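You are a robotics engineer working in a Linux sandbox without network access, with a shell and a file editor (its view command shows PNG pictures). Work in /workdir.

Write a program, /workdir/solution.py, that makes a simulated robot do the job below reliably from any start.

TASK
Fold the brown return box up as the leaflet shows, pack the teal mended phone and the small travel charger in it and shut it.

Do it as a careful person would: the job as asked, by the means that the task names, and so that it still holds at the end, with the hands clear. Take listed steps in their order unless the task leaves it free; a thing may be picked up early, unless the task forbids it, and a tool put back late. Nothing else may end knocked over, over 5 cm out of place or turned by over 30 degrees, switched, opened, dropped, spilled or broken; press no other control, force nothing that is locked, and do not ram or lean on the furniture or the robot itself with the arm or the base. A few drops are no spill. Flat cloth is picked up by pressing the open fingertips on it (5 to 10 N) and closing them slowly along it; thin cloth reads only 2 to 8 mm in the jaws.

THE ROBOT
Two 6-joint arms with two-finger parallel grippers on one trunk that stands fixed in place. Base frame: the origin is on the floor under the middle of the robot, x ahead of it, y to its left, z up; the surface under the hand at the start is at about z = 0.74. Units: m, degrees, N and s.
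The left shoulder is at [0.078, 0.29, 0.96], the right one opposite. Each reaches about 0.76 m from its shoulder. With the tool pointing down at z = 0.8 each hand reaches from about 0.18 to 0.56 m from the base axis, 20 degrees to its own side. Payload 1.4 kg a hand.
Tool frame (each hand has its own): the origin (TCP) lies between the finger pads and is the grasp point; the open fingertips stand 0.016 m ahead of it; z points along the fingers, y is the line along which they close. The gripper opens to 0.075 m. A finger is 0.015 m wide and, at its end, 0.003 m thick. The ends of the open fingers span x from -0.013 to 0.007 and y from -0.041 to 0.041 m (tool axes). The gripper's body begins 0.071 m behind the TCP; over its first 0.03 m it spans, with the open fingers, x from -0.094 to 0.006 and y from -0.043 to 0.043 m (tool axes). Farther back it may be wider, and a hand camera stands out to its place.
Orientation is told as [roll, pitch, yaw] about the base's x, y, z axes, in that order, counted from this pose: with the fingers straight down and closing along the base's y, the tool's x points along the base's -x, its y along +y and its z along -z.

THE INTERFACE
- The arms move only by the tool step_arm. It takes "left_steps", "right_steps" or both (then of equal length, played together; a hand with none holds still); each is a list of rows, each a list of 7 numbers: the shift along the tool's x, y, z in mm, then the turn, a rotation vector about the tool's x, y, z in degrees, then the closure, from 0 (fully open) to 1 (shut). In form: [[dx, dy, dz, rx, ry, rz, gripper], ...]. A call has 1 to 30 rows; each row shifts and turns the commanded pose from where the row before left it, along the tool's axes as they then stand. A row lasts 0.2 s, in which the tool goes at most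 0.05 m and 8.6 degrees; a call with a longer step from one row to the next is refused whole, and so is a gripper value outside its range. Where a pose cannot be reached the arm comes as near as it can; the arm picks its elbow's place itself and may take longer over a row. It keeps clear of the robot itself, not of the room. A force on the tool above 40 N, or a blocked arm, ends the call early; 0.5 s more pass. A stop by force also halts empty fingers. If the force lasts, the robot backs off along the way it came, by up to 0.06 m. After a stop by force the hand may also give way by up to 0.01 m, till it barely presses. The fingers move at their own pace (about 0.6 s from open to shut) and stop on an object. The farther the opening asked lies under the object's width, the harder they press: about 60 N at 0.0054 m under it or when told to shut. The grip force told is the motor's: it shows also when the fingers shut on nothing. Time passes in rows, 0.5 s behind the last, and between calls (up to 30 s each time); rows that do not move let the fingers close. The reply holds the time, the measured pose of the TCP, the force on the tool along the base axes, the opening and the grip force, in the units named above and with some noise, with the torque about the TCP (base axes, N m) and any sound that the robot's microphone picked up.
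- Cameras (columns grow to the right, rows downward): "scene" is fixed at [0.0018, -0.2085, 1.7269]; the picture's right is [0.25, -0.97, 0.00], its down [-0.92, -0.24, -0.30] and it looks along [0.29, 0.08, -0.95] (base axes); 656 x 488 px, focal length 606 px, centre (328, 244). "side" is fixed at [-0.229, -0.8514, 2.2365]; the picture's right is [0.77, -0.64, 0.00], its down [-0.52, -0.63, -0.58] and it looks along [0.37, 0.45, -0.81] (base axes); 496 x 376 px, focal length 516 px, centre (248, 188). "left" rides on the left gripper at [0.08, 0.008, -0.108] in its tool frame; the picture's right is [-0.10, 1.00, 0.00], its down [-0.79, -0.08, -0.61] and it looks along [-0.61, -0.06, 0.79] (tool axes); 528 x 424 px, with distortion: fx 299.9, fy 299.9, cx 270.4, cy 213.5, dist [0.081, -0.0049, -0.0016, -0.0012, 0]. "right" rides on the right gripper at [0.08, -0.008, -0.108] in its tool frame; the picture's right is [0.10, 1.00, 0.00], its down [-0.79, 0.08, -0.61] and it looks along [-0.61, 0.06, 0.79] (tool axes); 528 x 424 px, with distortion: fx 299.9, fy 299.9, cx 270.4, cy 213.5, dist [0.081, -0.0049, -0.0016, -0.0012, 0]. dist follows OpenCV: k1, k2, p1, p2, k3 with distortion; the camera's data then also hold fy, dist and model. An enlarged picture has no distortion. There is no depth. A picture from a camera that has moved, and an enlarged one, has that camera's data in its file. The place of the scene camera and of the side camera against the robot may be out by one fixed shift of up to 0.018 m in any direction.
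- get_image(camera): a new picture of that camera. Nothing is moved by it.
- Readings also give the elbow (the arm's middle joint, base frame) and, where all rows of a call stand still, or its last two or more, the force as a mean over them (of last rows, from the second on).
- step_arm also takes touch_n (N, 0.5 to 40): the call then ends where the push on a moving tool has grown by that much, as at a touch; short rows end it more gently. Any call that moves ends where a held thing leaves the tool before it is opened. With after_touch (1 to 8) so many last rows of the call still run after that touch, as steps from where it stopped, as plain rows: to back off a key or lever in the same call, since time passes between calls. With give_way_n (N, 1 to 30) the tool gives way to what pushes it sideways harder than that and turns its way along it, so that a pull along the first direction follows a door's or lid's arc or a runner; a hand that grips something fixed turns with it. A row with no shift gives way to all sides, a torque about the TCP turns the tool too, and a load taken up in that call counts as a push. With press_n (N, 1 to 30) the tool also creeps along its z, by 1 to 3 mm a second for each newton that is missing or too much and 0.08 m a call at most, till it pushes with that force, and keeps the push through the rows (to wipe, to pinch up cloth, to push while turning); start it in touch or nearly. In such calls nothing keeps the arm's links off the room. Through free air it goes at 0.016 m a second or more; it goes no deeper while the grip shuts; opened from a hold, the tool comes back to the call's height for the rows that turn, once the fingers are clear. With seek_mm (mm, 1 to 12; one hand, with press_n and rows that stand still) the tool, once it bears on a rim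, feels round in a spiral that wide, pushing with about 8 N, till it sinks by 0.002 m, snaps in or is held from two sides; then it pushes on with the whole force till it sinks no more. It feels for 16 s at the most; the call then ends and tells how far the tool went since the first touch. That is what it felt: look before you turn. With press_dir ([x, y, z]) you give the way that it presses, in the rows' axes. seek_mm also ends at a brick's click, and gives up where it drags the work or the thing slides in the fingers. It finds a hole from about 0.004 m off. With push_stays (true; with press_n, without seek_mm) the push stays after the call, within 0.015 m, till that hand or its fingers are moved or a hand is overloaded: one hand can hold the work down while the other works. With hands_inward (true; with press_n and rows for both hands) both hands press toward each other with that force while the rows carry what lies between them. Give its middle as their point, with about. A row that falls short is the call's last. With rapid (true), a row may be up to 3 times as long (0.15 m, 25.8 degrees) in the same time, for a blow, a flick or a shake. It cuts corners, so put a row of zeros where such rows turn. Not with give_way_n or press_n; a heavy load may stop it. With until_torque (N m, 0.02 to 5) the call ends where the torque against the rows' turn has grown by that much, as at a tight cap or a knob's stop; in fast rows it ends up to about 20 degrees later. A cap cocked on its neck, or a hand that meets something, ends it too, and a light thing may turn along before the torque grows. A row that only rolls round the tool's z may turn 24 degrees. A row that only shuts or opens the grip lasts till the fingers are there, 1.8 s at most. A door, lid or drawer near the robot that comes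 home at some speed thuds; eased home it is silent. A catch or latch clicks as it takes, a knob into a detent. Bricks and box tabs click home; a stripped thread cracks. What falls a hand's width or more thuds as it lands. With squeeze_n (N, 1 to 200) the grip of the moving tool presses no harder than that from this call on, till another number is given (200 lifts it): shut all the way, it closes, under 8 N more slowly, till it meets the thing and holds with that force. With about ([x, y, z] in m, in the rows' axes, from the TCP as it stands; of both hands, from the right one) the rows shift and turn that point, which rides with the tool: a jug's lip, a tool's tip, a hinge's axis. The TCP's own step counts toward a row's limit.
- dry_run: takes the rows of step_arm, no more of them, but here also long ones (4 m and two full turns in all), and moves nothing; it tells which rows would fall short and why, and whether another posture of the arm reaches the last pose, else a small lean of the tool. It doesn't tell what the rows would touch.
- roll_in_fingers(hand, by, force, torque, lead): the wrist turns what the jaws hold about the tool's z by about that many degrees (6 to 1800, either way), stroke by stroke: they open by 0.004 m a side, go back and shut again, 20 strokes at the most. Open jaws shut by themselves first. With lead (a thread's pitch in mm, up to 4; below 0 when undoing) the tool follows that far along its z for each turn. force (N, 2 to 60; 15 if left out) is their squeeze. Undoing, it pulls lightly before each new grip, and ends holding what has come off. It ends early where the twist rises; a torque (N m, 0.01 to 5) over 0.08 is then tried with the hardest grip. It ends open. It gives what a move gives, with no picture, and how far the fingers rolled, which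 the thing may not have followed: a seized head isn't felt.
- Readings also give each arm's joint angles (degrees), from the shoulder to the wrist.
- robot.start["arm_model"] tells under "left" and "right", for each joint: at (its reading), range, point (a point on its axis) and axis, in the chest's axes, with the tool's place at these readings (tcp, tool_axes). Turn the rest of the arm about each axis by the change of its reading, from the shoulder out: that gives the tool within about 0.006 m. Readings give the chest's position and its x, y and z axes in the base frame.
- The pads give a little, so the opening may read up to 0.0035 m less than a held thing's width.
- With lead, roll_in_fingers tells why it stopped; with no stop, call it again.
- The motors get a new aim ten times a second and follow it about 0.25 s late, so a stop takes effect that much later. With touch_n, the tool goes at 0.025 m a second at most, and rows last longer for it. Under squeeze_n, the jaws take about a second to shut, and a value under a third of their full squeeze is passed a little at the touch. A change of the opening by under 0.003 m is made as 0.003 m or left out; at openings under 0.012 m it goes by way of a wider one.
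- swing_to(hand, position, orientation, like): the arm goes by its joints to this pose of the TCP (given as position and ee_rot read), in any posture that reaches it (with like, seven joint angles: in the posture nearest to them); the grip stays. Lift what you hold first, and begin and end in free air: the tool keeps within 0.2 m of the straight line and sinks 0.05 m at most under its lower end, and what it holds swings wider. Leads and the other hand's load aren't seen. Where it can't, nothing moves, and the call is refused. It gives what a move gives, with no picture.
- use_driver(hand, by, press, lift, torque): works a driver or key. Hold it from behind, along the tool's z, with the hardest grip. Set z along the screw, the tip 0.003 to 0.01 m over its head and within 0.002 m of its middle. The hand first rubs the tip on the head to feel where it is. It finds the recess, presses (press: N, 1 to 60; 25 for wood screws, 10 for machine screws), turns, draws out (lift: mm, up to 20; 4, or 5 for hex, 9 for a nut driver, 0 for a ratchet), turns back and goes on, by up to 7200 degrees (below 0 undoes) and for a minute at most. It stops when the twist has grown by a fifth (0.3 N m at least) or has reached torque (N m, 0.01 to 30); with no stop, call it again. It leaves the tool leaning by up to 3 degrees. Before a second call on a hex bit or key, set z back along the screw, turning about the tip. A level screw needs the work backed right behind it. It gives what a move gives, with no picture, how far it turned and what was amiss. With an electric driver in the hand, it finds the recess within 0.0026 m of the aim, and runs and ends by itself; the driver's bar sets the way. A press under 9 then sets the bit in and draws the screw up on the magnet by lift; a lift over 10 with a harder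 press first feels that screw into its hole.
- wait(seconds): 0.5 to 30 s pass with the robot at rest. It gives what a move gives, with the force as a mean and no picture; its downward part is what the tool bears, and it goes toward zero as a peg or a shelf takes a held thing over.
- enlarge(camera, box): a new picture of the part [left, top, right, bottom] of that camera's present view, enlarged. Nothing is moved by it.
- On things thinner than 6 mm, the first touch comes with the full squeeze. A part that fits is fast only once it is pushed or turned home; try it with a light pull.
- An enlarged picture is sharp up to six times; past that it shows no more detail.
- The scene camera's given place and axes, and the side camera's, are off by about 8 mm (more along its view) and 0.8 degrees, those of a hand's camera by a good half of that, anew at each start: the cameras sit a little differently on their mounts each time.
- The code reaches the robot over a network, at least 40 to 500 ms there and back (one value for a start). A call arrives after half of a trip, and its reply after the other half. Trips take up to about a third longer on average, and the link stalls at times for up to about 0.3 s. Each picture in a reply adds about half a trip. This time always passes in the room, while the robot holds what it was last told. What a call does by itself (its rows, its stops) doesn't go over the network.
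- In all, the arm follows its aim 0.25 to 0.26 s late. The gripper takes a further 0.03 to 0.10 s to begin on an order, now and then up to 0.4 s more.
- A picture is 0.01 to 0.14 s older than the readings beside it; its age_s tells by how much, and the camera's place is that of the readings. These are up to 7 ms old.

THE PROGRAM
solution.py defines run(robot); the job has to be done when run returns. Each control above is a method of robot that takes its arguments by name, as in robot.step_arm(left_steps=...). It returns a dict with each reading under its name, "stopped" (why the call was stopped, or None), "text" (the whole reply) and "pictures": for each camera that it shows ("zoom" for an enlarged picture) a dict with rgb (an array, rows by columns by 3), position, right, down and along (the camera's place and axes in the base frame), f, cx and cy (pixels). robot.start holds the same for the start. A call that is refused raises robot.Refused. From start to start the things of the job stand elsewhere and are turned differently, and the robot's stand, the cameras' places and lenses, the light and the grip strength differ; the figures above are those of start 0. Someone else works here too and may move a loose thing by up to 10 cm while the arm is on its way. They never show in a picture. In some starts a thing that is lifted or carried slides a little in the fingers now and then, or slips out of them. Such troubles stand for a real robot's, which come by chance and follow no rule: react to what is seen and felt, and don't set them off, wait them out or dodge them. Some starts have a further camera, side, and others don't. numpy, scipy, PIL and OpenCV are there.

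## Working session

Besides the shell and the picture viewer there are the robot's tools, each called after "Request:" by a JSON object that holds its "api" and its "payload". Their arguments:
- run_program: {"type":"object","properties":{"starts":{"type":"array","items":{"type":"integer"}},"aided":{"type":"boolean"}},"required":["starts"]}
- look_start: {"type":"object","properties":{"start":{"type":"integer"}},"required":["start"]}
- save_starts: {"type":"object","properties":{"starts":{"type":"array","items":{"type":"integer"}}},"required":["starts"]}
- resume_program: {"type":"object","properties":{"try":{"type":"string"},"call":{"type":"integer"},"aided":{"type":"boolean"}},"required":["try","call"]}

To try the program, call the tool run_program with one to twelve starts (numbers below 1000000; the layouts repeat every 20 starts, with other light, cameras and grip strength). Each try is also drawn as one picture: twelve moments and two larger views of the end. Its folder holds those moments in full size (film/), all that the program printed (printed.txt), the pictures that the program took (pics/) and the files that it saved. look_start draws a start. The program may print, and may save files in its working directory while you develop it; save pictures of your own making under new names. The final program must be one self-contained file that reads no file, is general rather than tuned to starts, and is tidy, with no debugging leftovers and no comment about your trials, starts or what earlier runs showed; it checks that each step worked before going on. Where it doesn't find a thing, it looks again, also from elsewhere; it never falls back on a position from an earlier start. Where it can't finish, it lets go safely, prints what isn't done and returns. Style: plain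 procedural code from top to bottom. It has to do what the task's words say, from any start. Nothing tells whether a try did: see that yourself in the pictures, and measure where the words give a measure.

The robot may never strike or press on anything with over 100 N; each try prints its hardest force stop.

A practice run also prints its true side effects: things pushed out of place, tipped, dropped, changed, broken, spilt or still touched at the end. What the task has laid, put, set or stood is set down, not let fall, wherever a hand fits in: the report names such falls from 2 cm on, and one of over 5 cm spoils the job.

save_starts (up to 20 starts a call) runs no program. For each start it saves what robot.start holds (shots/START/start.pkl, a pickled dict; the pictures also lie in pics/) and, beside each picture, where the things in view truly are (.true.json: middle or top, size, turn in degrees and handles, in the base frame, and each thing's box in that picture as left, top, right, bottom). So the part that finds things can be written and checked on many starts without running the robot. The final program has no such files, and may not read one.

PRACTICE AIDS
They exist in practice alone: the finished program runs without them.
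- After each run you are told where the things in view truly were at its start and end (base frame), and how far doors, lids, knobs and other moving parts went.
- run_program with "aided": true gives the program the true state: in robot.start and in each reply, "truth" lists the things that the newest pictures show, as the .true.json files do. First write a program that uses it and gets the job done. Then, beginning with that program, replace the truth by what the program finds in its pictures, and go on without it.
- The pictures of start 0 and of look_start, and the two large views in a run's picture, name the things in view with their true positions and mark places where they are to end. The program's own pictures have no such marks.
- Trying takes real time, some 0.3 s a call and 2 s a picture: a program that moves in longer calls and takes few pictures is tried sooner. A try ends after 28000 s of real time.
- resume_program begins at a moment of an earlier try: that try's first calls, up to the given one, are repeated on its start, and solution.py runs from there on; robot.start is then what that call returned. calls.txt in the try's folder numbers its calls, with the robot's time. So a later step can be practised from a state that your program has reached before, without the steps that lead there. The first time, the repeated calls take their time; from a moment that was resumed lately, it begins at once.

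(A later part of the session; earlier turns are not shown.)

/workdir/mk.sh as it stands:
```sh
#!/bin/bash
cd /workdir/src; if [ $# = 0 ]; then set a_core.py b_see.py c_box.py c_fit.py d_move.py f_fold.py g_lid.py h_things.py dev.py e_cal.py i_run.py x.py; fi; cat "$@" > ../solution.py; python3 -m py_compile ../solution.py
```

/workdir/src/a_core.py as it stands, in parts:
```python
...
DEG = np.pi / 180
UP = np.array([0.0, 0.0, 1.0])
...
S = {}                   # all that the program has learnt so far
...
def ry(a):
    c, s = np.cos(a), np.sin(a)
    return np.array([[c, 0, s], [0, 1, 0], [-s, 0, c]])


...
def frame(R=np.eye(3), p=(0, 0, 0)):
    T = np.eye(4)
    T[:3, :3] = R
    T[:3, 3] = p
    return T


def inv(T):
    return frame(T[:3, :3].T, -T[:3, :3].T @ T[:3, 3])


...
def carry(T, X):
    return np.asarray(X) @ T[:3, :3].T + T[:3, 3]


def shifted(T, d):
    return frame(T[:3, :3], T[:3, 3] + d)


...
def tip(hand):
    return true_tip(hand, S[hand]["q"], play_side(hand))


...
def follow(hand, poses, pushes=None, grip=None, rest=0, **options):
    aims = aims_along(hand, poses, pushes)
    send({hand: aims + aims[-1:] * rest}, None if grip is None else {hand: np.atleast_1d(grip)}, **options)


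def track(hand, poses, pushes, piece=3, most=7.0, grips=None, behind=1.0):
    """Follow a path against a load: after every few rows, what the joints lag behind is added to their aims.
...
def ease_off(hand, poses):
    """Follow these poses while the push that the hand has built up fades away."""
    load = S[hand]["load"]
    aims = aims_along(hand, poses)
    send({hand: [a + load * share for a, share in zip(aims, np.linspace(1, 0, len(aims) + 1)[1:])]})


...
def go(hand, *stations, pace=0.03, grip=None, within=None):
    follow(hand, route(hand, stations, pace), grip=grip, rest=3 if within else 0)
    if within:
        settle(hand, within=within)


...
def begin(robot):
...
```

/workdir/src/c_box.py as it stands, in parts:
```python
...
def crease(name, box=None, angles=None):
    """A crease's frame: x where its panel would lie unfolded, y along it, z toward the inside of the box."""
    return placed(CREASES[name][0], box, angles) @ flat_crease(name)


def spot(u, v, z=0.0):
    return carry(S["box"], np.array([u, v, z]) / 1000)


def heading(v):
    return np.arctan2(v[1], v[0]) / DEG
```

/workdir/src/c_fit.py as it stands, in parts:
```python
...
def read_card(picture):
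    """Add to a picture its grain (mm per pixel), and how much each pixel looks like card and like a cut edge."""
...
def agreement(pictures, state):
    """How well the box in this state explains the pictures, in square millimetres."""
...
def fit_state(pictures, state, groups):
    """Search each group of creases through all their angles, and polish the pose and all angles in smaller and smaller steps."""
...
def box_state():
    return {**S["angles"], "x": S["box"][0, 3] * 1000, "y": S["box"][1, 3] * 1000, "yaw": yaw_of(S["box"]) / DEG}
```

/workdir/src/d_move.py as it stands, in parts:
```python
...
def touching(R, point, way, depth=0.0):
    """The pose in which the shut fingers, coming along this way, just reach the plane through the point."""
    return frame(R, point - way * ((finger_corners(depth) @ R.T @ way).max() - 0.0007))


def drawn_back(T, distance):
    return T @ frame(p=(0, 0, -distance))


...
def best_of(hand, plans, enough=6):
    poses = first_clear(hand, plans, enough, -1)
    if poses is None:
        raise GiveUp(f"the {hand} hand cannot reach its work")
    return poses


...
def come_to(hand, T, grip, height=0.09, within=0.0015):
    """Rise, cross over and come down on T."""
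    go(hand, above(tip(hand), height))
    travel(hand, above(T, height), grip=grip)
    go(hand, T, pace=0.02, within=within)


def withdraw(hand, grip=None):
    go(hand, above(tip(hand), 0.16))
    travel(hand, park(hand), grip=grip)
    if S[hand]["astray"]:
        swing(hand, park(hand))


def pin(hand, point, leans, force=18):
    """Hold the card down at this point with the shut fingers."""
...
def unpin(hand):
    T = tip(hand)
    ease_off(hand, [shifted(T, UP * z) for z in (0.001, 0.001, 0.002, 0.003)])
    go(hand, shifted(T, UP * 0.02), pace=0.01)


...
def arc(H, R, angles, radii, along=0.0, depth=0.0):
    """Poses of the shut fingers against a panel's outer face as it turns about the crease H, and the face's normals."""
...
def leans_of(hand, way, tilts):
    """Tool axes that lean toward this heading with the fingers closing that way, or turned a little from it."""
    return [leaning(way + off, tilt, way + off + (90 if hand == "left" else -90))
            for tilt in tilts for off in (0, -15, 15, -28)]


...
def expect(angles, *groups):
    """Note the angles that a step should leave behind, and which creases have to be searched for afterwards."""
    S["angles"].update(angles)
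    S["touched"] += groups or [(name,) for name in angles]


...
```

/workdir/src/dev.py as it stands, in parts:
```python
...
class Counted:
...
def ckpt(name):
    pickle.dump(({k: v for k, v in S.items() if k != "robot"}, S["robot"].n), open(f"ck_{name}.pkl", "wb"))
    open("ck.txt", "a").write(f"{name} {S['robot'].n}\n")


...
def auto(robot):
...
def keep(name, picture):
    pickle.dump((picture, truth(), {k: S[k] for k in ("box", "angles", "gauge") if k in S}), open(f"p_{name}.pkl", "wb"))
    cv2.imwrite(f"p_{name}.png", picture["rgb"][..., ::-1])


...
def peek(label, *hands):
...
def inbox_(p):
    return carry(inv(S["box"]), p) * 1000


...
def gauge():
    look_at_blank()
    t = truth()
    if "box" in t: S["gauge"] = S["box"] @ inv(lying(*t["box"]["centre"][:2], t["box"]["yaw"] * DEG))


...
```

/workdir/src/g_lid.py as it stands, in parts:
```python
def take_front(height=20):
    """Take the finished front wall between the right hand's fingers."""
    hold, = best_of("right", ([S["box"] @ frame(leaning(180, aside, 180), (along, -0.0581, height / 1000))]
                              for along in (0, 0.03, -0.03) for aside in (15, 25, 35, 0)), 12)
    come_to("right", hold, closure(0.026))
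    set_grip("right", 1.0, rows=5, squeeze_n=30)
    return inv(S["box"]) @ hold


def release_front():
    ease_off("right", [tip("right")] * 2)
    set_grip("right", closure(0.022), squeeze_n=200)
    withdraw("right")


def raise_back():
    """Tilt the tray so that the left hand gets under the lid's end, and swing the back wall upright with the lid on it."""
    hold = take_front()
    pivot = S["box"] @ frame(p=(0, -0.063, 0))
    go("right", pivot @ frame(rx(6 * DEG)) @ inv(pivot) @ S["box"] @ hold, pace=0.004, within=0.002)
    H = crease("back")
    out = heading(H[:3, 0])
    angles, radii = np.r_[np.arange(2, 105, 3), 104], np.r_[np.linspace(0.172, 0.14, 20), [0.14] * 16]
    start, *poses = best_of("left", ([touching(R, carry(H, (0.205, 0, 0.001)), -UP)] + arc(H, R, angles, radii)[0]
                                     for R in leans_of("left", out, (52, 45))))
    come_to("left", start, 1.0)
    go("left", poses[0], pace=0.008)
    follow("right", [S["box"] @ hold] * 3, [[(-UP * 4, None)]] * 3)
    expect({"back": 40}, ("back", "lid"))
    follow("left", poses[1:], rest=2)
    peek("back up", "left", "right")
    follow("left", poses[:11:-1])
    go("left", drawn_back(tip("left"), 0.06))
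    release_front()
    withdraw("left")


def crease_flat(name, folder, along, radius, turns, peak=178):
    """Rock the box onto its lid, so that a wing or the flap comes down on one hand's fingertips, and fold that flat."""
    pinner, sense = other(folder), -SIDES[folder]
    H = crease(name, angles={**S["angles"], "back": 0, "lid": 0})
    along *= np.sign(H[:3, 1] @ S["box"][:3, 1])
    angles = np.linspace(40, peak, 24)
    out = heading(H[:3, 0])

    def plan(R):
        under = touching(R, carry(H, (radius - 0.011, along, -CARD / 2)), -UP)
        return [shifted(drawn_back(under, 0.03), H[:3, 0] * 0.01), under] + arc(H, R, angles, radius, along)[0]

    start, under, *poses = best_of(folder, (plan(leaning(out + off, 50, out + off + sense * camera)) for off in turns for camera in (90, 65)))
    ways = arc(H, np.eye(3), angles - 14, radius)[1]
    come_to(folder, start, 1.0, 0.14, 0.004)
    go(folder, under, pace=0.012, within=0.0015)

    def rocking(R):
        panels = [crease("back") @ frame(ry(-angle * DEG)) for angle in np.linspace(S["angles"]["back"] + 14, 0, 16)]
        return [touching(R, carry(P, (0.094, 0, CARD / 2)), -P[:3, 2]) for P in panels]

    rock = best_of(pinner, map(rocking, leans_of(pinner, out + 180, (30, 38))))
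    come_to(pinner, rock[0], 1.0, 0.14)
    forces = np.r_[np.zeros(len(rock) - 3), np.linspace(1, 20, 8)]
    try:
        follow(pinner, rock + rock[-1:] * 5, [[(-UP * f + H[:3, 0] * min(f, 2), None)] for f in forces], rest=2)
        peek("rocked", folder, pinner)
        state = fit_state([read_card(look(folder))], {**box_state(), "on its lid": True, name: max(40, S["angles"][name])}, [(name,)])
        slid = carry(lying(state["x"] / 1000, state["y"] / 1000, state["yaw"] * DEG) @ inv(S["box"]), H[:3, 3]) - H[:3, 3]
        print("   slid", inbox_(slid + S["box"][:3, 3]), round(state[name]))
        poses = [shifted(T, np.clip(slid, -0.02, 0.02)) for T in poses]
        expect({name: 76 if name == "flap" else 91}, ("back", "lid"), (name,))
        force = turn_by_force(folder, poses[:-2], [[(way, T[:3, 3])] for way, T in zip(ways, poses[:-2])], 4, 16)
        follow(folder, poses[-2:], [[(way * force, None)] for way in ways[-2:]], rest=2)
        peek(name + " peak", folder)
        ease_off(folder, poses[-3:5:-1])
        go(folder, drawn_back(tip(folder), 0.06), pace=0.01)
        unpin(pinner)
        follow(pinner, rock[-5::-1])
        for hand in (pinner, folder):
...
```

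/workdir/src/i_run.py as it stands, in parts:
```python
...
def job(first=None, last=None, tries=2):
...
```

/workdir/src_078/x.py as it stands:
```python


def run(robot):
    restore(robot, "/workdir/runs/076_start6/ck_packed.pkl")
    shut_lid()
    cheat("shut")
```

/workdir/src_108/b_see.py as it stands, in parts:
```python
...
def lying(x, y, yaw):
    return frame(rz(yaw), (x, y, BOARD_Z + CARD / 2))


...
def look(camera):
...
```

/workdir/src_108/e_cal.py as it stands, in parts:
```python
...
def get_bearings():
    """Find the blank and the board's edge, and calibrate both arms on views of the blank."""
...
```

Request:
{"api": "run_program", "payload": {"starts": [0], "aided": true}}

```text
start 0: the program ran to its end; ended at 54 s after 167 calls; force stops 0; side effects: none; picture: runs/114_start0/film.png
truly, at the start (base frame, m): brown return box middle [0.461, 0.104, 0.747], turned 41.0 degrees; teal mended phone middle [0.468, -0.189, 0.754], turned 89.0 degrees; brown return box inside top [0.46, 0.105, 0.749], turned 41.0 degrees; small travel charger middle [0.251, -0.179, 0.757], turned -36.0 degrees; brown return box left lid wing middle [0.287, 0.165, 0.747], turned to 0.0 degrees (shut 90.0, open 0.0); brown return box left back ear middle [0.332, 0.099, 0.747], turned to 0.0 degrees (shut 90.0, open 0.0); brown return box lid middle [0.358, 0.223, 0.747], turned to -0.0 degrees (shut 90.0, open 0.0); brown return box back wall middle [0.408, 0.165, 0.747], turned to -0.0 degrees (shut 90.0, open 0.0); brown return box lid flap middle [0.311, 0.277, 0.747], turned to -0.0 degrees (shut 90.0, open 0.0); brown return box left side middle [0.384, 0.037, 0.747], turned to -0.0 degrees (shut 90.0, open 0.0); brown return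 box right lid wing middle [0.425, 0.284, 0.747], turned to 0.0 degrees (shut 90.0, open 0.0); brown return box right back ear middle [0.484, 0.23, 0.747], turned to 0.0 degrees (shut 90.0, open 0.0); brown return box left front ear middle [0.438, -0.025, 0.747], turned to -0.0 degrees (shut 90.0, open 0.0); brown return box right side middle [0.537, 0.17, 0.747], turned to 0.0 degrees (shut 90.0, open 0.0); brown return box front wall middle [0.514, 0.042, 0.747], turned to -0.0 degrees (shut 90.0, open 0.0); brown return box wall top middle [0.529, 0.025, 0.747], turned to 0.0 degrees (shut 90.0, open 0.0)
truly, at the end (base frame, m): brown return box middle [0.461, 0.104, 0.747], turned 41.0 degrees; teal mended phone middle [0.468, -0.189, 0.754], turned 89.0 degrees; brown return box inside top [0.46, 0.105, 0.749], turned 41.0 degrees; small travel charger middle [0.251, -0.179, 0.757], turned -36.0 degrees; brown return box lid flap middle [0.311, 0.277, 0.747], turned to -0.0 degrees (shut 90.0, open 0.0); brown return box right lid wing middle [0.425, 0.284, 0.747], turned to 0.0 degrees (shut 90.0, open 0.0); brown return box lid middle [0.358, 0.223, 0.747], turned to -0.0 degrees (shut 90.0, open 0.0); brown return box left lid wing middle [0.287, 0.165, 0.747], turned to 0.0 degrees (shut 90.0, open 0.0); brown return box back wall middle [0.408, 0.165, 0.747], turned to -0.0 degrees (shut 90.0, open 0.0); brown return box right back ear middle [0.484, 0.23, 0.747], turned to 0.0 degrees (shut 90.0, open 0.0); brown return box left back ear middle [0.332, 0.099, 0.747], turned to 0.0 degrees (shut 90.0, open 0.0); leaflet middle [0.617, -0.302, 0.879], turned -93.0 degrees
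truly, parts that move: brown return box left lid wing turns from 90 (shut) to 0 (open) degrees: 0 at the start, 0 to 0 on the way, 0 at the end; brown return box left back ear turns from 90 (shut) to 0 (open) degrees: 0 at the start, 0 to 0 on the way, 0 at the end; brown return box lid turns from 90 (shut) to 0 (open) degrees: -0 at the start, -0 to -0 on the way, -0 at the end; brown return box back wall turns from 90 (shut) to 0 (open) degrees: -0 at the start, -0 to -0 on the way, -0 at the end; brown return box lid flap turns from 90 (shut) to 0 (open) degrees: -0 at the start, -0 to -0 on the way, -0 at the end; brown return box left side turns from 90 (shut) to 0 (open) degrees: -0 at the start, -0 to -0 on the way, -0 at the end; brown return box right lid wing turns from 90 (shut) to 0 (open) degrees: 0 at the start, 0 to 0 on the way, 0 at the end; brown return box right back ear turns from 90 (shut) to 0 (open) degrees: 0 at the start, 0 to 0 on the way, 0 at the end
0 ph ok  9 12 1; 0 ch FETCH (0.251, -0.179, -36.0) 10 22 5; 1 ph ok  12 12 1; 1 ch ok  13 0 1; 2 ph ok  12 12 1; 2 ch ok  14 0 1; 3 ph ok  12 12 1; 3 ch ok  14 0 1; 4 ph ok  12 12 1; 4 ch ok  14 0 1; 5 ph ok  7 24 1; 5 ch ok  12 12 1; 6 ph ok  12 12 1; 6 ch ok  14 0 1; 7 ph ok  12 12 1; 7 ch ok  14 0 1; 8 ph FETCH (0.603, -0.223, 87.0) 18 11 1; 8 ch ok  14 0 1; 9 ph ok  12 12 1; 9 ch ok  14 0 1; 10 ph ok  7 24 1; 10 ch ok  12 12 1; 11 ph ok  12 12 1; 11 ch ok  14 0 1; 12 ph ok  7 24 1; 12 ch ok  7 0 1; 13 ph ok  9 12 1; 13 ch ok  15 0 1; 14 ph ok  12 12 1; 14 ch ok  14 0 1; 15 ph ok  12 12 1; 15 ch ok  18 0 1; 16 ph ok  5 12 1; 16 ch ok  10 0 1; 17 ph ok  12 12 1; 17 ch ok  14 0 1; 18 ph ok  12 12 1; 18 ch ok  18 0 1; 19 ph ok  12 12 1; 19 ch ok  12 12 1; 99 ph FETCH (0.2, -0.2, 0) 0 24 3; 99 ph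 FETCH (0.2, -0.2, 45) 2 24 2; 99 phone 0.2 -0.2 90 NONE 43
99 ph FETCH (0.2, -0.2, 135) 2 24 28; 99 ph FETCH (0.23, -0.1, 0) 6 24 6; 99 ph FETCH (0.23, -0.1, 45) 10 24 1; 99 ph ok (0.23, -0.1, 90) 10 12 1; 99 ph FETCH (0.23, -0.1, 135) 10 24 11; 99 ph FETCH (0.22, -0.35, 0) 3 24 1; 99 ph FETCH (0.22, -0.35, 45) 11 24 7; 99 ph FETCH (0.22, -0.35, 90) 13 11 5; 99 ph FETCH (0.22, -0.35, 135) 11 24 1; 99 ph ok (0.6, -0.05, 0) 4 33 1; 99 ph ok (0.6, -0.05, 45) 4 33 1; 99 ph FETCH (0.6, -0.05, 90) 15 32 1; 99 ph FETCH (0.6, -0.05, 135) 14 24 1; 99 ph ok (0.64, -0.25, 0) 6 24 1; 99 ph ok (0.64, -0.25, 45) 4 33 1; 99 ph FETCH (0.64, -0.25, 90) 9 16 1; 99 ph ok (0.64, -0.25, 135) 4 33 1; 99 ph FETCH (0.3, -0.45, 0) 14 12 1; 99 ph ok (0.3, -0.45, 45) 12 12 1; 99 ph ok (0.3, -0.45, 90) 12 12 1; 99 ph ok (0.3, -0.45, 135) 9 12 1;
```

```bash
cd /workdir; cat > src/full.py <<'E'


def run(robot):
    begin(Counted(robot))
    get_bearings()
    gauge()
    ckpt("cal")
    S["peeks"] = ["blocked", "pushed"]
    S["mute"] = ["back ear", "inner", "flap", "lid"]
    job()
E
cp src/full.py src/x.py; ./mk.sh
```

```text
(no output)
```

Request:
{"api": "run_program", "payload": {"starts": [20,2,5,8], "aided": true}}

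```text
start 20: the program ran to its end; ended at 773 s after 511 calls; force stops 0; side effects: none; picture: runs/115_start20/film.png
truly, at the start (base frame, m): brown return box middle [0.461, 0.104, 0.747], turned 41.0 degrees; teal mended phone middle [0.468, -0.189, 0.754], turned 89.0 degrees; brown return box inside top [0.46, 0.105, 0.749], turned 41.0 degrees; small travel charger middle [0.251, -0.179, 0.757], turned -36.0 degrees; brown return box lid flap middle [0.311, 0.277, 0.747], turned to -0.0 degrees (shut 90.0, open 0.0); brown return box right lid wing middle [0.425, 0.284, 0.747], turned to 0.0 degrees (shut 90.0, open 0.0); brown return box lid middle [0.358, 0.223, 0.747], turned to -0.0 degrees (shut 90.0, open 0.0); brown return box left lid wing middle [0.287, 0.165, 0.747], turned to 0.0 degrees (shut 90.0, open 0.0); brown return box right back ear middle [0.484, 0.23, 0.747], turned to 0.0 degrees (shut 90.0, open 0.0); brown return box back wall middle [0.408, 0.165, 0.747], turned to -0.0 degrees (shut 90.0, open 0.0); leaflet middle [0.617, -0.302, 0.879], turned -93.0 degrees; brown return box left back ear middle [0.332, 0.099, 0.747], turned to 0.0 degrees (shut 90.0, open 0.0); black work board middle [0.466, -0.148, 0.743], turned -93.0 degrees
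truly, at the end (base frame, m): brown return box middle [0.345, 0.024, 0.747], turned -3.0 degrees; teal mended phone middle [0.468, -0.189, 0.754], turned 89.0 degrees; brown return box inside top [0.345, 0.026, 0.749], turned -3.0 degrees; small travel charger middle [0.251, -0.179, 0.757], turned -36.0 degrees; brown return box lid flap middle [0.353, 0.191, 0.861], turned to 1.4 degrees (shut 90.0, open 0.0); brown return box left lid wing middle [0.26, 0.16, 0.802], turned to 1.3 degrees (shut 90.0, open 0.0); brown return box lid middle [0.351, 0.154, 0.8], turned to 52.3 degrees (shut 90.0, open 0.0); brown return box right lid wing middle [0.442, 0.151, 0.802], turned to -0.0 degrees (shut 90.0, open 0.0); brown return box left back ear middle [0.288, 0.085, 0.767], turned to 91.8 degrees (shut 90.0, open 0.0); brown return box back wall middle [0.349, 0.105, 0.75], turned to 6.1 degrees (shut 90.0, open 0.0)
truly, parts that move: brown return box lid flap turns from 90 (shut) to 0 (open) degrees: -0 at the start, -0 to 1.4 on the way, 1.4 at the end; brown return box right lid wing turns from 90 (shut) to 0 (open) degrees: 0 at the start, -0.1 to 0 on the way, -0 at the end; brown return box lid turns from 90 (shut) to 0 (open) degrees: -0 at the start, -0.8 to 101.8 on the way, 52.3 at the end; brown return box left lid wing turns from 90 (shut) to 0 (open) degrees: 0 at the start, 0 to 1.5 on the way, 1.3 at the end; brown return box right back ear turns from 90 (shut) to 0 (open) degrees: 0 at the start, -0.3 to 167.6 on the way, 92.3 at the end; brown return box back wall turns from 90 (shut) to 0 (open) degrees: -0 at the start, -1.4 to 6.3 on the way, 6.1 at the end; brown return box left back ear turns from 90 (shut) to 0 (open) degrees: 0 at the start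, 0 to 168.4 on the way, 91.8 at the end; brown return box left side turns from 90 (shut) to 0 (open) degrees: -0 at the start, -0 to 131.2 on the way, 88.4 at the end
cal 0.68 2.0 [(7, 3), (7, 5)] edge 0.2 -2
54 lay th 429,112,86
71 lay th 428,115,87
117 first 431,122,88 Lside 70
136 move t 385,156,-43
149 move t 381,160,-92
190 second 382,168,-92 Rside 68
206 move t 382,131,-3
    fall short: row 7 (row 7: the arm would meet the robot's body; short by 0.009 m and 0.0 degrees; another posture of the arm reaches the last pose)
309 ears 382,134,-2 LfrE 76(78) LbkE 92(92) RfrE 76 RbkE 93(93)
340 ears 382,135,-2
pushed r[-30 -56  36] w44 Fz4 box+2+0-2t0 | fr 88, LfrE 89, Lside 89, RfrE 89, Rside 88, top 84 
>> 426 click, click
436 front 402,154,-3
452 move t 336,29,-3
481 back 337,29,-2 bk 7(6) lid 48(48)
511 back 338,27,-2
NOT DONE: could not back

start 2: the program ran to its end; ended at 821 s after 457 calls; force stops 0; side effects: none; picture: runs/115_start2/film.png
truly, at the start (base frame, m): brown return box middle [0.51, 0.247, 0.747], turned 135.0 degrees; teal mended phone middle [0.472, -0.142, 0.754], turned -161.0 degrees; brown return box inside top [0.509, 0.246, 0.749], turned 135.0 degrees; small travel charger middle [0.411, -0.047, 0.757], turned -152.0 degrees; brown return box right side middle [0.439, 0.319, 0.747], turned to 0.0 degrees (shut 90.0, open 0.0); brown return box right back ear middle [0.382, 0.262, 0.747], turned to 0.0 degrees (shut 90.0, open 0.0); brown return box right front ear middle [0.498, 0.377, 0.747], turned to -0.0 degrees (shut 90.0, open 0.0); brown return box right lid wing middle [0.332, 0.199, 0.747], turned to 0.0 degrees (shut 90.0, open 0.0); brown return box back wall middle [0.452, 0.19, 0.747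], turned to -0.0 degrees (shut 90.0, open 0.0)
truly, at the end (base frame, m): brown return box middle [0.344, 0.136, 0.747], turned -1.0 degrees; teal mended phone middle [0.472, -0.142, 0.754], turned -161.0 degrees; brown return box inside top [0.344, 0.137, 0.749], turned -1.0 degrees; small travel charger middle [0.411, -0.047, 0.757], turned -152.0 degrees; brown return box lid flap middle [0.347, 0.298, 0.865], turned to 0.8 degrees (shut 90.0, open 0.0); brown return box left lid wing middle [0.256, 0.266, 0.805], turned to 1.3 degrees (shut 90.0, open 0.0); brown return box lid middle [0.347, 0.263, 0.803], turned to 52.5 degrees (shut 90.0, open 0.0); brown return box right lid wing middle [0.438, 0.262, 0.805], turned to 0.1 degrees (shut 90.0, open 0.0); brown return box left back ear middle [0.285, 0.193, 0.767], turned to 95.2 degrees (shut 90.0, open 0.0); brown return box back wall middle [0.346, 0.217, 0.75], turned to 8.4 degrees (shut 90.0, open 0.0); brown return box left side middle [0.262, 0.137, 0.767], turned to 88.4 degrees (shut 90.0, open 0.0); brown return box right back ear middle [0.405, 0.191, 0.767], turned to 93.0 degrees (shut 90.0, open 0.0); brown return box right side middle [0.426, 0.134, 0.767], turned to 88.4 degrees (shut 90.0, open 0.0); brown return box left front ear middle [0.285, 0.078, 0.768], turned to 89.5 degrees (shut 90.0, open 0.0); brown return box wall top middle [0.342, 0.077, 0.787], turned to 80.9 degrees (shut 90.0, open 0.0); brown return box inner wall middle [0.343, 0.081, 0.768], turned to 97.9 degrees (shut 90.0, open 0.0)
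truly, parts that move: brown return box right side turns from 90 (shut) to 0 (open) degrees: 0 at the start, -0.7 to 132.8 on the way, 88.4 at the end; brown return box right back ear turns from 90 (shut) to 0 (open) degrees: 0 at the start, -0.1 to 170.2 on the way, 93 at the end; brown return box right front ear turns from 90 (shut) to 0 (open) degrees: -0 at the start, -0.2 to 145.2 on the way, 89.5 at the end; brown return box right lid wing turns from 90 (shut) to 0 (open) degrees: 0 at the start, 0 to 0.1 on the way, 0.1 at the end; brown return box back wall turns from 90 (shut) to 0 (open) degrees: -0 at the start, -0.8 to 8.5 on the way, 8.4 at the end; brown return box lid turns from 90 (shut) to 0 (open) degrees: 0 at the start, -0.5 to 100.6 on the way, 52.5 at the end; brown return box front wall turns from 90 (shut) to 0 (open) degrees: -0 at the start, -0.9 to 91.7 on the way, 89.3 at the end; brown return box lid flap turns from 90 (shut) to 0 (open) degrees: 0 at the start, 0 to 0.8 on the way, 0.8 at the end
cal 0.98 4.1 [(7, 4), (6, 4)] edge 0.342 0
52 lay th 439,276,89
97 first 440,283,90 Lside 73(71)
116 move t m96/100 397,293,-18
131 move t 380,299,-90
176 second 381,307,-90 Rside 69(70)
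193 move t 384,170,-0
292 ears 385,173,-0 LfrE 80(80) LbkE 93(96) RfrE 79 RbkE 92(93)
pushed r[-32 -56  35] w44 Fz4 box-1+1-1t0 | fr 90, LfrE 90, Lside 91, RfrE 94, Rside 88, top 86 
>> 372 click, click
382 front 409,199,-1
397 move t 345,136,-0
428 back 342,135,-1 ERR [ 0.7 -1.8  0.3] lid 54(48)
457 back 341,136,-1 ERR [-0.  -2.1  0. ]
NOT DONE: could not back

start 5: the program ran to its end; ended at 358 s after 239 calls; force stops 0; side effects: none; picture: runs/115_start5/film.png
truly, at the start (base frame, m): brown return box middle [0.481, 0.249, 0.747], turned 134.0 degrees; teal mended phone middle [0.525, -0.035, 0.754], turned 40.0 degrees; brown return box inside top [0.479, 0.248, 0.749], turned 134.0 degrees; small travel charger middle [0.305, -0.094, 0.757], turned -83.0 degrees; brown return box right side middle [0.41, 0.321, 0.747], turned to 0.0 degrees (shut 90.0, open 0.0); brown return box right back ear middle [0.352, 0.265, 0.747], turned to 0.0 degrees (shut 90.0, open 0.0); brown return box right front ear middle [0.469, 0.379, 0.747], turned to -0.0 degrees (shut 90.0, open 0.0); brown return box right lid wing middle [0.303, 0.202, 0.747], turned to 0.0 degrees (shut 90.0, open 0.0)
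truly, at the end (base frame, m): brown return box middle [0.394, 0.305, 0.747], turned -90.0 degrees; teal mended phone middle [0.525, -0.035, 0.754], turned 40.0 degrees; brown return box inside top [0.396, 0.305, 0.749], turned -90.0 degrees; small travel charger middle [0.305, -0.094, 0.757], turned -83.0 degrees; brown return box left front ear middle [0.312, 0.394, 0.766], turned to -0.7 degrees (shut 90.0, open 0.0); brown return box left side middle [0.394, 0.394, 0.766], turned to 69.2 degrees (shut 90.0, open 0.0); brown return box inner wall middle [0.268, 0.305, 0.748], turned to 0.2 degrees (shut 90.0, open 0.0); brown return box wall top middle [0.29, 0.305, 0.748], turned to 0.4 degrees (shut 90.0, open 0.0); brown return box front wall middle [0.313, 0.305, 0.748], turned to 0.3 degrees (shut 90.0, open 0.0); brown return box left back ear middle [0.475, 0.394, 0.765], turned to -0.7 degrees (shut 90.0, open 0.0); brown return box right front ear middle [0.312, 0.209, 0.76], turned to 0.9 degrees (shut 90.0, open 0.0); brown return box right side middle [0.394, 0.209, 0.76], turned to 38.6 degrees (shut 90.0, open 0.0); brown return box back wall middle [0.475, 0.306, 0.747], turned to -0.0 degrees (shut 90.0, open 0.0); brown return box left lid wing middle [0.554, 0.397, 0.748], turned to 1.4 degrees (shut 90.0, open 0.0); brown return box right back ear middle [0.475, 0.209, 0.76], turned to 0.2 degrees (shut 90.0, open 0.0); brown return box lid middle [0.551, 0.306, 0.747], turned to 0.0 degrees (shut 90.0, open 0.0)
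truly, parts that move: brown return box right side turns from 90 (shut) to 0 (open) degrees: 0 at the start, -0.6 to 94.3 on the way, 38.6 at the end; brown return box right back ear turns from 90 (shut) to 0 (open) degrees: 0 at the start, 0 to 0.3 on the way, 0.2 at the end; brown return box right front ear turns from 90 (shut) to 0 (open) degrees: -0 at the start, -0 to 1.2 on the way, 0.9 at the end; brown return box right lid wing turns from 90 (shut) to 0 (open) degrees: 0 at the start, 0 to 0 on the way, 0 at the end; brown return box back wall turns from 90 (shut) to 0 (open) degrees: -0 at the start, -0.2 to 2.3 on the way, -0 at the end; brown return box lid turns from 90 (shut) to 0 (open) degrees: 0 at the start, -0.3 to 0.5 on the way, 0 at the end; brown return box front wall turns from 90 (shut) to 0 (open) degrees: -0 at the start, -0.2 to 1.7 on the way, 0.3 at the end; brown return box wall top turns from 90 (shut) to 0 (open) degrees: 0 at the start, 0 to 0.4 on the way, 0.4 at the end
cal 0.9 3.8 [(7, 4), (7, 5)] edge 0.348 3
54 lay th 428,284,93
98 first 429,290,93 Lside 70(70)
STOP stopped in row 22 (left hand): the held thing left the tool; the comma [0.1, 0.1, 0.4] [-0.2, -1.0, 0.2]
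118 move t 394,299,-20
134 move t 381,305,-87
179 second 383,314,-88 Rside 51(50)
197 move t 382,303,-88
239 second 384,309,-89 Rside 42(39)
NOT DONE: could not second

start 8: the program ran to its end; ended at 1073 s after 610 calls; force stops 0; side effects: none; picture: runs/115_start8/film.png
truly, at the start (base frame, m): brown return box middle [0.536, 0.14, 0.747], turned 144.0 degrees; teal mended phone middle [0.603, -0.223, 0.754], turned 87.0 degrees; brown return box inside top [0.535, 0.139, 0.749], turned 144.0 degrees; small travel charger middle [0.392, -0.221, 0.757], turned -114.0 degrees; brown return box right front ear middle [0.502, 0.266, 0.747], turned to -0.0 degrees (shut 90.0, open 0.0); brown return box right side middle [0.454, 0.2, 0.747], turned to 0.0 degrees (shut 90.0, open 0.0); brown return box right back ear middle [0.407, 0.134, 0.747], turned to 0.0 degrees (shut 90.0, open 0.0); brown return box wall top middle [0.597, 0.224, 0.747], turned to -0.0 degrees (shut 90.0, open 0.0); brown return box front wall middle [0.583, 0.206, 0.747], turned to -0.0 degrees (shut 90.0, open 0.0); brown return box inner wall middle [0.61, 0.243, 0.747], turned to -0.0 degrees (shut 90.0, open 0.0); brown return box right lid wing middle [0.368, 0.064, 0.747], turned to 0.0 degrees (shut 90.0, open 0.0)
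truly, at the end (base frame, m): brown return box middle [0.464, 0.097, 0.747], turned 93.0 degrees; teal mended phone middle [0.603, -0.223, 0.754], turned 87.0 degrees; brown return box inside top [0.463, 0.097, 0.749], turned 93.0 degrees; small travel charger middle [0.392, -0.221, 0.757], turned -114.0 degrees; brown return box right lid wing middle [0.324, 0.181, 0.811], turned to 1.4 degrees (shut 90.0, open 0.0); brown return box lid flap middle [0.293, 0.089, 0.862], turned to 64.5 degrees (shut 90.0, open 0.0); brown return box right back ear middle [0.404, 0.154, 0.767], turned to 91.4 degrees (shut 90.0, open 0.0); brown return box lid middle [0.33, 0.09, 0.809], turned to 6.5 degrees (shut 90.0, open 0.0); brown return box right side middle [0.46, 0.179, 0.767], turned to 88.6 degrees (shut 90.0, open 0.0)
truly, parts that move: brown return box right front ear turns from 90 (shut) to 0 (open) degrees: -0 at the start, -4.4 to 143.9 on the way, 89.5 at the end; brown return box right side turns from 90 (shut) to 0 (open) degrees: 0 at the start, -1.4 to 135.4 on the way, 88.6 at the end; brown return box right back ear turns from 90 (shut) to 0 (open) degrees: 0 at the start, -1.6 to 168.8 on the way, 91.4 at the end; brown return box wall top turns from 90 (shut) to 0 (open) degrees: -0 at the start, -0.2 to 98.3 on the way, 79.5 at the end; brown return box front wall turns from 90 (shut) to 0 (open) degrees: -0 at the start, -0.9 to 91.6 on the way, 89.3 at the end; brown return box inner wall turns from 90 (shut) to 0 (open) degrees: -0 at the start, -0 to 109.1 on the way, 99.3 at the end; brown return box right lid wing turns from 90 (shut) to 0 (open) degrees: 0 at the start, 0 to 1.5 on the way, 1.4 at the end; brown return box back wall turns from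 90 (shut) to 0 (open) degrees: -0 at the start, -1.3 to 88.4 on the way, 36.3 at the end
cal 0.78 2.2 [(7, 2), (7, 5)] edge 0.213 0
54 lay th 429,143,92
97 first 429,150,92 ERR [-2.  -0.5 -0.3] Lside 72
STOP stopped in row 29 (left hand): the held thing left the tool; the comma [0.7, -0.5, 2.6] [0.2, -0.8, 0.3]
117 move t 405,173,-42 TILT 1
134 move t 382,171,-90
180 second 384,178,-90 Rside 72
197 move t m94/100 384,142,-0
302 ears 386,146,-0 LfrE 79(80) LbkE 93(93) RfrE 76 RbkE 93(92)
pushed r[-29 -56  38] w44 Fz4 box+3+2-1t0 | fr 90, LfrE 90, Lside 88, RfrE 90, Rside 88, top 78 
>> 406 click, click
416 front 384,154,0
434 move t 345,40,-0
464 back 346,42,-1 bk 48(40!) lid 0(9!)
   slid [-19.4   7.6   0. ] 40
515 flap 345,43,-1 flap 62(65)
533 move t 457,79,89
   slid [-13.6  -1.4   0. ] 72
575 left w 465,92,91 Lwing 10
   slid [-13.7   3.8   0. ] 42
610 left w 467,95,93 Lwing 24
NOT DONE: could not left wing
```

```bash
cd /workdir; python3 - <<'E'
p='src/g_lid.py'; s=open(p).read()
old=s[s.index("def raise_back"):s.index("def crease_flat")]
s=s.replace(old,'''def raise_back():
    """Break the back crease by lifting the tray while the back wall is pinned, then swing that wall upright with the lid on it."""
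    hold = take_front()
    H = crease("back")
    out = heading(H[:3, 0])
    expect({"back": 38}, ("back", "lid"))
    pin("left", spot(22, 75, 1.4), leans_of("left", out, (45, 38)), 22)
    lifts = [H @ frame(ry(angle * DEG)) @ inv(H) @ S["box"] @ hold for angle in np.linspace(0, 26, 12)]
    track("right", lifts, [[(UP * min(i, 2), None)] for i in range(len(lifts))], most=4)
    peek("broken", "left", "right")
    ease_off("right", lifts[::-1])
    unpin("left")
    follow("right", lifts[:1] * 3, [[(-UP * 4, None)]] * 3)
    peek("unpinned", "left", "right")
    angles, radii = np.r_[np.arange(2, 105, 3), 104], np.r_[np.linspace(0.172, 0.14, 20), [0.14] * 16]
    start, *poses = best_of("left", ([touching(R, carry(H, (0.205, 0, 0.001)), -UP)] + arc(H, R, angles, radii)[0]
                                     for R in leans_of("left", out, (52, 45))))
    come_to("left", start, 1.0)
    go("left", poses[0], pace=0.008)
    follow("left", poses[1:], rest=2)
    peek("back up", "left", "right")
    follow("left", poses[:11:-1])
    go("left", drawn_back(tip("left"), 0.06))
    release_front()
    withdraw("left")


def find_slid(name, hand, H):
    """How far the crease has slid from H while the box was rocked onto its lid, as the hand's camera shows it."""
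    pictures, states = [read_card(look(hand))], []
    keep(f"{S['robot'].n}_slid", pictures[0])
    for slide in (0, 7, 14):
        x, y, _ = S["box"][:3, 3] * 1000 - H[:3, 0] * slide
        states.append(fit_state(pictures, {**box_state(), "x": x, "y": y, "on its lid": True, name: max(60 - 2 * slide, S["angles"][name])}, [(name,)]))
    state = max(states, key=lambda state: agreement(pictures, state))
    slid = carry(lying(state["x"] / 1000, state["y"] / 1000, state["yaw"] * DEG) @ inv(S["box"]), H[:3, 3]) - H[:3, 3]
    print("   slid", inbox_(slid + S["box"][:3, 3]), round(state[name]))
    return H[:3, :2] @ np.clip(slid @ H[:3, :2], (-0.02, -0.01), (0.004, 0.01))


''')
old=s[s.index('''        state = fit_state([read_card(look(folder))]'''):s.index('''        expect({name: 76 if''')]
s=s.replace(old,'''        raised = [shifted(under, UP * z - H[:3, 0] * 0.2 * z) for z in (0.003, 0.006, 0.009, 0.012)]
        track(folder, raised, [[(ways[0] * 4, None)]] * 4, piece=4, most=6, behind=0.003)
        peek("raised", folder, pinner)
        slid = find_slid(name, folder, H)
        poses = [shifted(T, slid) for T in poses]
''')
s=s.replace('''for along in (0, 0.03, -0.03) for aside''','''for along in (-0.02, 0, 0.03) for aside''')
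open(p,'w').write(s)
E
cat > src/x.py <<'E'


def run(robot):
    at = auto(robot)
    S["peeks"] = ["blocked", "peak", "rocked", "raised", "broken", "unpinned", "back up", "under", "pinned"]
    S["mute"] = ["ear", "front", "top", "inner"] + ["side"] * (S["angles"]["front"] > 50)
    if S["angles"]["front"] < 50:
        S["trace"] = "right"; S["watch"] = ["side"]
        job("second", "second", 1)
    else:
        job("back", "right wing")
E
./mk.sh
```

```text
(no output)
```

Request:
{"api": "resume_program", "payload": {"try": "115_start20", "call": 452, "aided": true}}

```text
start 20: the program ran to its end; ended at 1075 s after 275 calls; force stops 0; side effects: none; picture: runs/116_start20/film.png
truly, at the start (base frame, m): brown return box middle [0.461, 0.104, 0.747], turned 41.0 degrees; teal mended phone middle [0.468, -0.189, 0.754], turned 89.0 degrees; brown return box inside top [0.46, 0.105, 0.749], turned 41.0 degrees; small travel charger middle [0.251, -0.179, 0.757], turned -36.0 degrees; brown return box lid flap middle [0.311, 0.277, 0.747], turned to -0.0 degrees (shut 90.0, open 0.0); brown return box right lid wing middle [0.425, 0.284, 0.747], turned to 0.0 degrees (shut 90.0, open 0.0); brown return box lid middle [0.358, 0.223, 0.747], turned to -0.0 degrees (shut 90.0, open 0.0); brown return box left lid wing middle [0.287, 0.165, 0.747], turned to 0.0 degrees (shut 90.0, open 0.0); brown return box right back ear middle [0.484, 0.23, 0.747], turned to 0.0 degrees (shut 90.0, open 0.0); brown return box back wall middle [0.408, 0.165, 0.747], turned to -0.0 degrees (shut 90.0, open 0.0); leaflet middle [0.617, -0.302, 0.879], turned -93.0 degrees; brown return box left back ear middle [0.332, 0.099, 0.747], turned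 to 0.0 degrees (shut 90.0, open 0.0); black work board middle [0.466, -0.148, 0.743], turned -93.0 degrees
truly, at the end (base frame, m): brown return box middle [0.472, 0.077, 0.747], turned 91.0 degrees; teal mended phone middle [0.468, -0.189, 0.754], turned 89.0 degrees; brown return box inside top [0.47, 0.077, 0.749], turned 91.0 degrees; small travel charger middle [0.251, -0.179, 0.757], turned -36.0 degrees; brown return box right lid wing middle [0.343, 0.152, 0.821], turned to 92.6 degrees (shut 90.0, open 0.0); brown return box lid flap middle [0.293, 0.075, 0.859], turned to 49.3 degrees (shut 90.0, open 0.0); brown return box right back ear middle [0.414, 0.136, 0.767], turned to 92.0 degrees (shut 90.0, open 0.0); brown return box lid middle [0.336, 0.076, 0.808], turned to 0.1 degrees (shut 90.0, open 0.0); brown return box right side middle [0.471, 0.159, 0.767], turned to 88.8 degrees (shut 90.0, open 0.0); leaflet middle [0.616, -0.301, 0.879], turned -93.0 degrees
truly, parts that move: brown return box lid flap turns from 90 (shut) to 0 (open) degrees: -0 at the start, -0 to 87.4 on the way, 49.3 at the end; brown return box right lid wing turns from 90 (shut) to 0 (open) degrees: 0 at the start, -0.1 to 169.8 on the way, 92.6 at the end; brown return box lid turns from 90 (shut) to 0 (open) degrees: -0 at the start, -0.8 to 11.7 on the way, 0.1 at the end; brown return box left lid wing turns from 90 (shut) to 0 (open) degrees: 0 at the start, 0 to 156.9 on the way, 84.9 at the end; brown return box right back ear turns from 90 (shut) to 0 (open) degrees: 0 at the start, -0.3 to 167.6 on the way, 92 at the end; brown return box back wall turns from 90 (shut) to 0 (open) degrees: -0 at the start, -1.4 to 90.7 on the way, 39.4 at the end; brown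 return box left back ear turns from 90 (shut) to 0 (open) degrees: 0 at the start, 0 to 168.4 on the way, 91.5 at the end; brown return box left side turns from 90 (shut) to 0 (open) degrees: -0 at the start, -0 to 131.2 on the way, 88.3 at the end
broken l[21 78 -4] w0 Fz25 r[  0 -40  67] w9 Fz-4 box-1+7+0t23 | bk 23 
SHORT ['right row 1 (row 1: joint 4 at its end (1 is at the shoulder); short by 0.01 m and 4.0 degrees)']
unpinned l[23 78 14] w0 Fz-1 r[  2 -64  27] w9 Fz-2 box+3-6-1t2 | bk 7 
back up l[  0  33 133] w0 Fz2 r[  1 -67  28] w9 Fz-2 box+2-11-1t1 | bk 91, lid 12 
499 back 341,25,-3 bk 42(40)
rocked l[  2 229  -6] w0 Fz-1 r[ -1 152  -5] w0 Fz22 box-0+15-1t38 | bk 38, flap 31 
raised l[  0 225   9] w0 Fz-9 r[ -1 152  -4] w0 Fz22 box-0+15-1t38 | bk 38, flap 52 
   slid [-68.8  -2.8   0. ] 60
flap peak l[-12 187  16] w0 Fz0 box-0+15-1t38 | bk 38, flap 50 
552 flap 340,25,-4 ERR [-0.3 -1.7  0.5] flap 53(49)
570 move t 456,70,90
rocked r[-92 169  -2] w0 Fz-1 l[  2 156  -3] w0 Fz23 box+13+7+3t37 | bk 37, Lwing 40, flap 49 
raised r[-86 169  11] w0 Fz-6 l[  2 156  -3] w0 Fz22 box+13+7+3t37 | bk 37, Lwing 60, flap 49 
   slid [ 3.2 -8.5  0. ] 75
left wing peak r[-50 156   8] w0 Fz6 box+14+7+3t37 | bk 37, Lwing 157, flap 49 
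622 left w 463,84,93 Lwing 85
rocked l[ 89 163  -1] w0 Fz-0 r[ -3 158  -5] w0 Fz22 box-2+12-1t38 | bk 38, Lwing 85, flap 49, Rwing 44 
raised l[ 87 167  10] w0 Fz-9 r[ -3 158  -4] w0 Fz24 box-2+12-1t38 | bk 38, Lwing 85, flap 49, Rwing 57 
   slid [-2.6  0.2  0. ] 54
right wing peak l[ 52 168   1] w0 Fz5 box-2+12-1t38 | bk 38, Lwing 85, flap 49, Rwing 45 
680 right  466,81,91 Rwing 50(47)
rocked l[ 87 163   1] w0 Fz-1 r[ -6 158  -5] w0 Fz26 box+0+15+0t38 | bk 38, Lwing 85, flap 49, Rwing 47 
raised l[ 85 167  14] w0 Fz-3 r[ -6 158  -5] w0 Fz26 box+0+15+0t38 | bk 38, Lwing 85, flap 49, Rwing 74 
   slid [-0.8  2.7  0. ] 70
right wing peak l[ 54 171   4] w0 Fz4 box+1+15+0t38 | bk 38, Lwing 85, flap 49, Rwing 170 
727 right  466,82,91 bk 30 lid 12(0!) Rwing 92(93)
```

Request:
{"api": "resume_program", "payload": {"try": "115_start8", "call": 533, "aided": true}}

```text
start 8: the program ran to its end; ended at 1117 s after 110 calls; force stops 0; side effects: none; picture: runs/117_start8/film.png
truly, at the start (base frame, m): brown return box middle [0.536, 0.14, 0.747], turned 144.0 degrees; teal mended phone middle [0.603, -0.223, 0.754], turned 87.0 degrees; brown return box inside top [0.535, 0.139, 0.749], turned 144.0 degrees; small travel charger middle [0.392, -0.221, 0.757], turned -114.0 degrees; brown return box right front ear middle [0.502, 0.266, 0.747], turned to -0.0 degrees (shut 90.0, open 0.0); brown return box right side middle [0.454, 0.2, 0.747], turned to 0.0 degrees (shut 90.0, open 0.0); brown return box right back ear middle [0.407, 0.134, 0.747], turned to 0.0 degrees (shut 90.0, open 0.0); brown return box wall top middle [0.597, 0.224, 0.747], turned to -0.0 degrees (shut 90.0, open 0.0); brown return box front wall middle [0.583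, 0.206, 0.747], turned to -0.0 degrees (shut 90.0, open 0.0); brown return box inner wall middle [0.61, 0.243, 0.747], turned to -0.0 degrees (shut 90.0, open 0.0); brown return box right lid wing middle [0.368, 0.064, 0.747], turned to 0.0 degrees (shut 90.0, open 0.0)
truly, at the end (base frame, m): brown return box middle [0.465, 0.101, 0.747], turned 96.0 degrees; teal mended phone middle [0.603, -0.223, 0.754], turned 87.0 degrees; brown return box inside top [0.463, 0.101, 0.749], turned 96.0 degrees; small travel charger middle [0.392, -0.221, 0.757], turned -114.0 degrees; brown return box right lid wing middle [0.321, 0.179, 0.811], turned to 1.4 degrees (shut 90.0, open 0.0); brown return box lid flap middle [0.295, 0.085, 0.862], turned to 64.4 degrees (shut 90.0, open 0.0); brown return box right back ear middle [0.402, 0.155, 0.767], turned to 91.4 degrees (shut 90.0, open 0.0); brown return box right side middle [0.457, 0.183, 0.767], turned to 88.6 degrees (shut 90.0, open 0.0); brown return box lid middle [0.331, 0.089, 0.809], turned to 6.4 degrees (shut 90.0, open 0.0)
truly, parts that move: brown return box right front ear turns from 90 (shut) to 0 (open) degrees: -0 at the start, -4.4 to 143.9 on the way, 89.5 at the end; brown return box right side turns from 90 (shut) to 0 (open) degrees: 0 at the start, -1.4 to 135.4 on the way, 88.6 at the end; brown return box right back ear turns from 90 (shut) to 0 (open) degrees: 0 at the start, -1.6 to 168.8 on the way, 91.4 at the end; brown return box wall top turns from 90 (shut) to 0 (open) degrees: -0 at the start, -0.2 to 98.3 on the way, 79.5 at the end; brown return box front wall turns from 90 (shut) to 0 (open) degrees: -0 at the start, -0.9 to 91.6 on the way, 89.3 at the end; brown return box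 inner wall turns from 90 (shut) to 0 (open) degrees: -0 at the start, -0 to 109.1 on the way, 99.3 at the end; brown return box right lid wing turns from 90 (shut) to 0 (open) degrees: 0 at the start, 0 to 1.5 on the way, 1.4 at the end; brown return box back wall turns from 90 (shut) to 0 (open) degrees: -0 at the start, -1.3 to 88.4 on the way, 36.6 at the end
rocked r[-95 165  -5] w0 Fz1 l[  2 152  -5] w0 Fz20 box+16+15+3t49 | bk 36, Lwing 27, lid 6, flap 65 
raised r[-88 167  12] w0 Fz-4 l[  2 153  -5] w0 Fz21 box+16+16+4t49 | bk 36, Lwing 56, lid 6, flap 65 
   slid [-3.4 -6.2  0. ] 49
left wing peak r[-63 164  -2] w0 Fz3 box+16+18+4t51 | bk 37, Lwing 28, lid 7, flap 65 
581 left w 466,96,92 Lwing 30
599 move t 460,83,90
rocked r[-92 167  -5] w0 Fz1 l[  2 154  -5] w0 Fz20 box+14+16+5t49 | bk 36, Lwing 49, lid 6, flap 65 
raised r[-89 167  12] w0 Fz-4 l[  2 154  -5] w0 Fz19 box+14+17+5t49 | bk 36, Lwing 73, lid 6, flap 65 
   slid [-11.7  -7.8   0. ] 29
left wing peak r[-63 163  -2] w0 Fz3 box+14+18+5t51 | bk 37, Lwing 39, lid 6, flap 64 
643 left w 468,99,95 Lwing 41
NOT DONE: could not left wing
```

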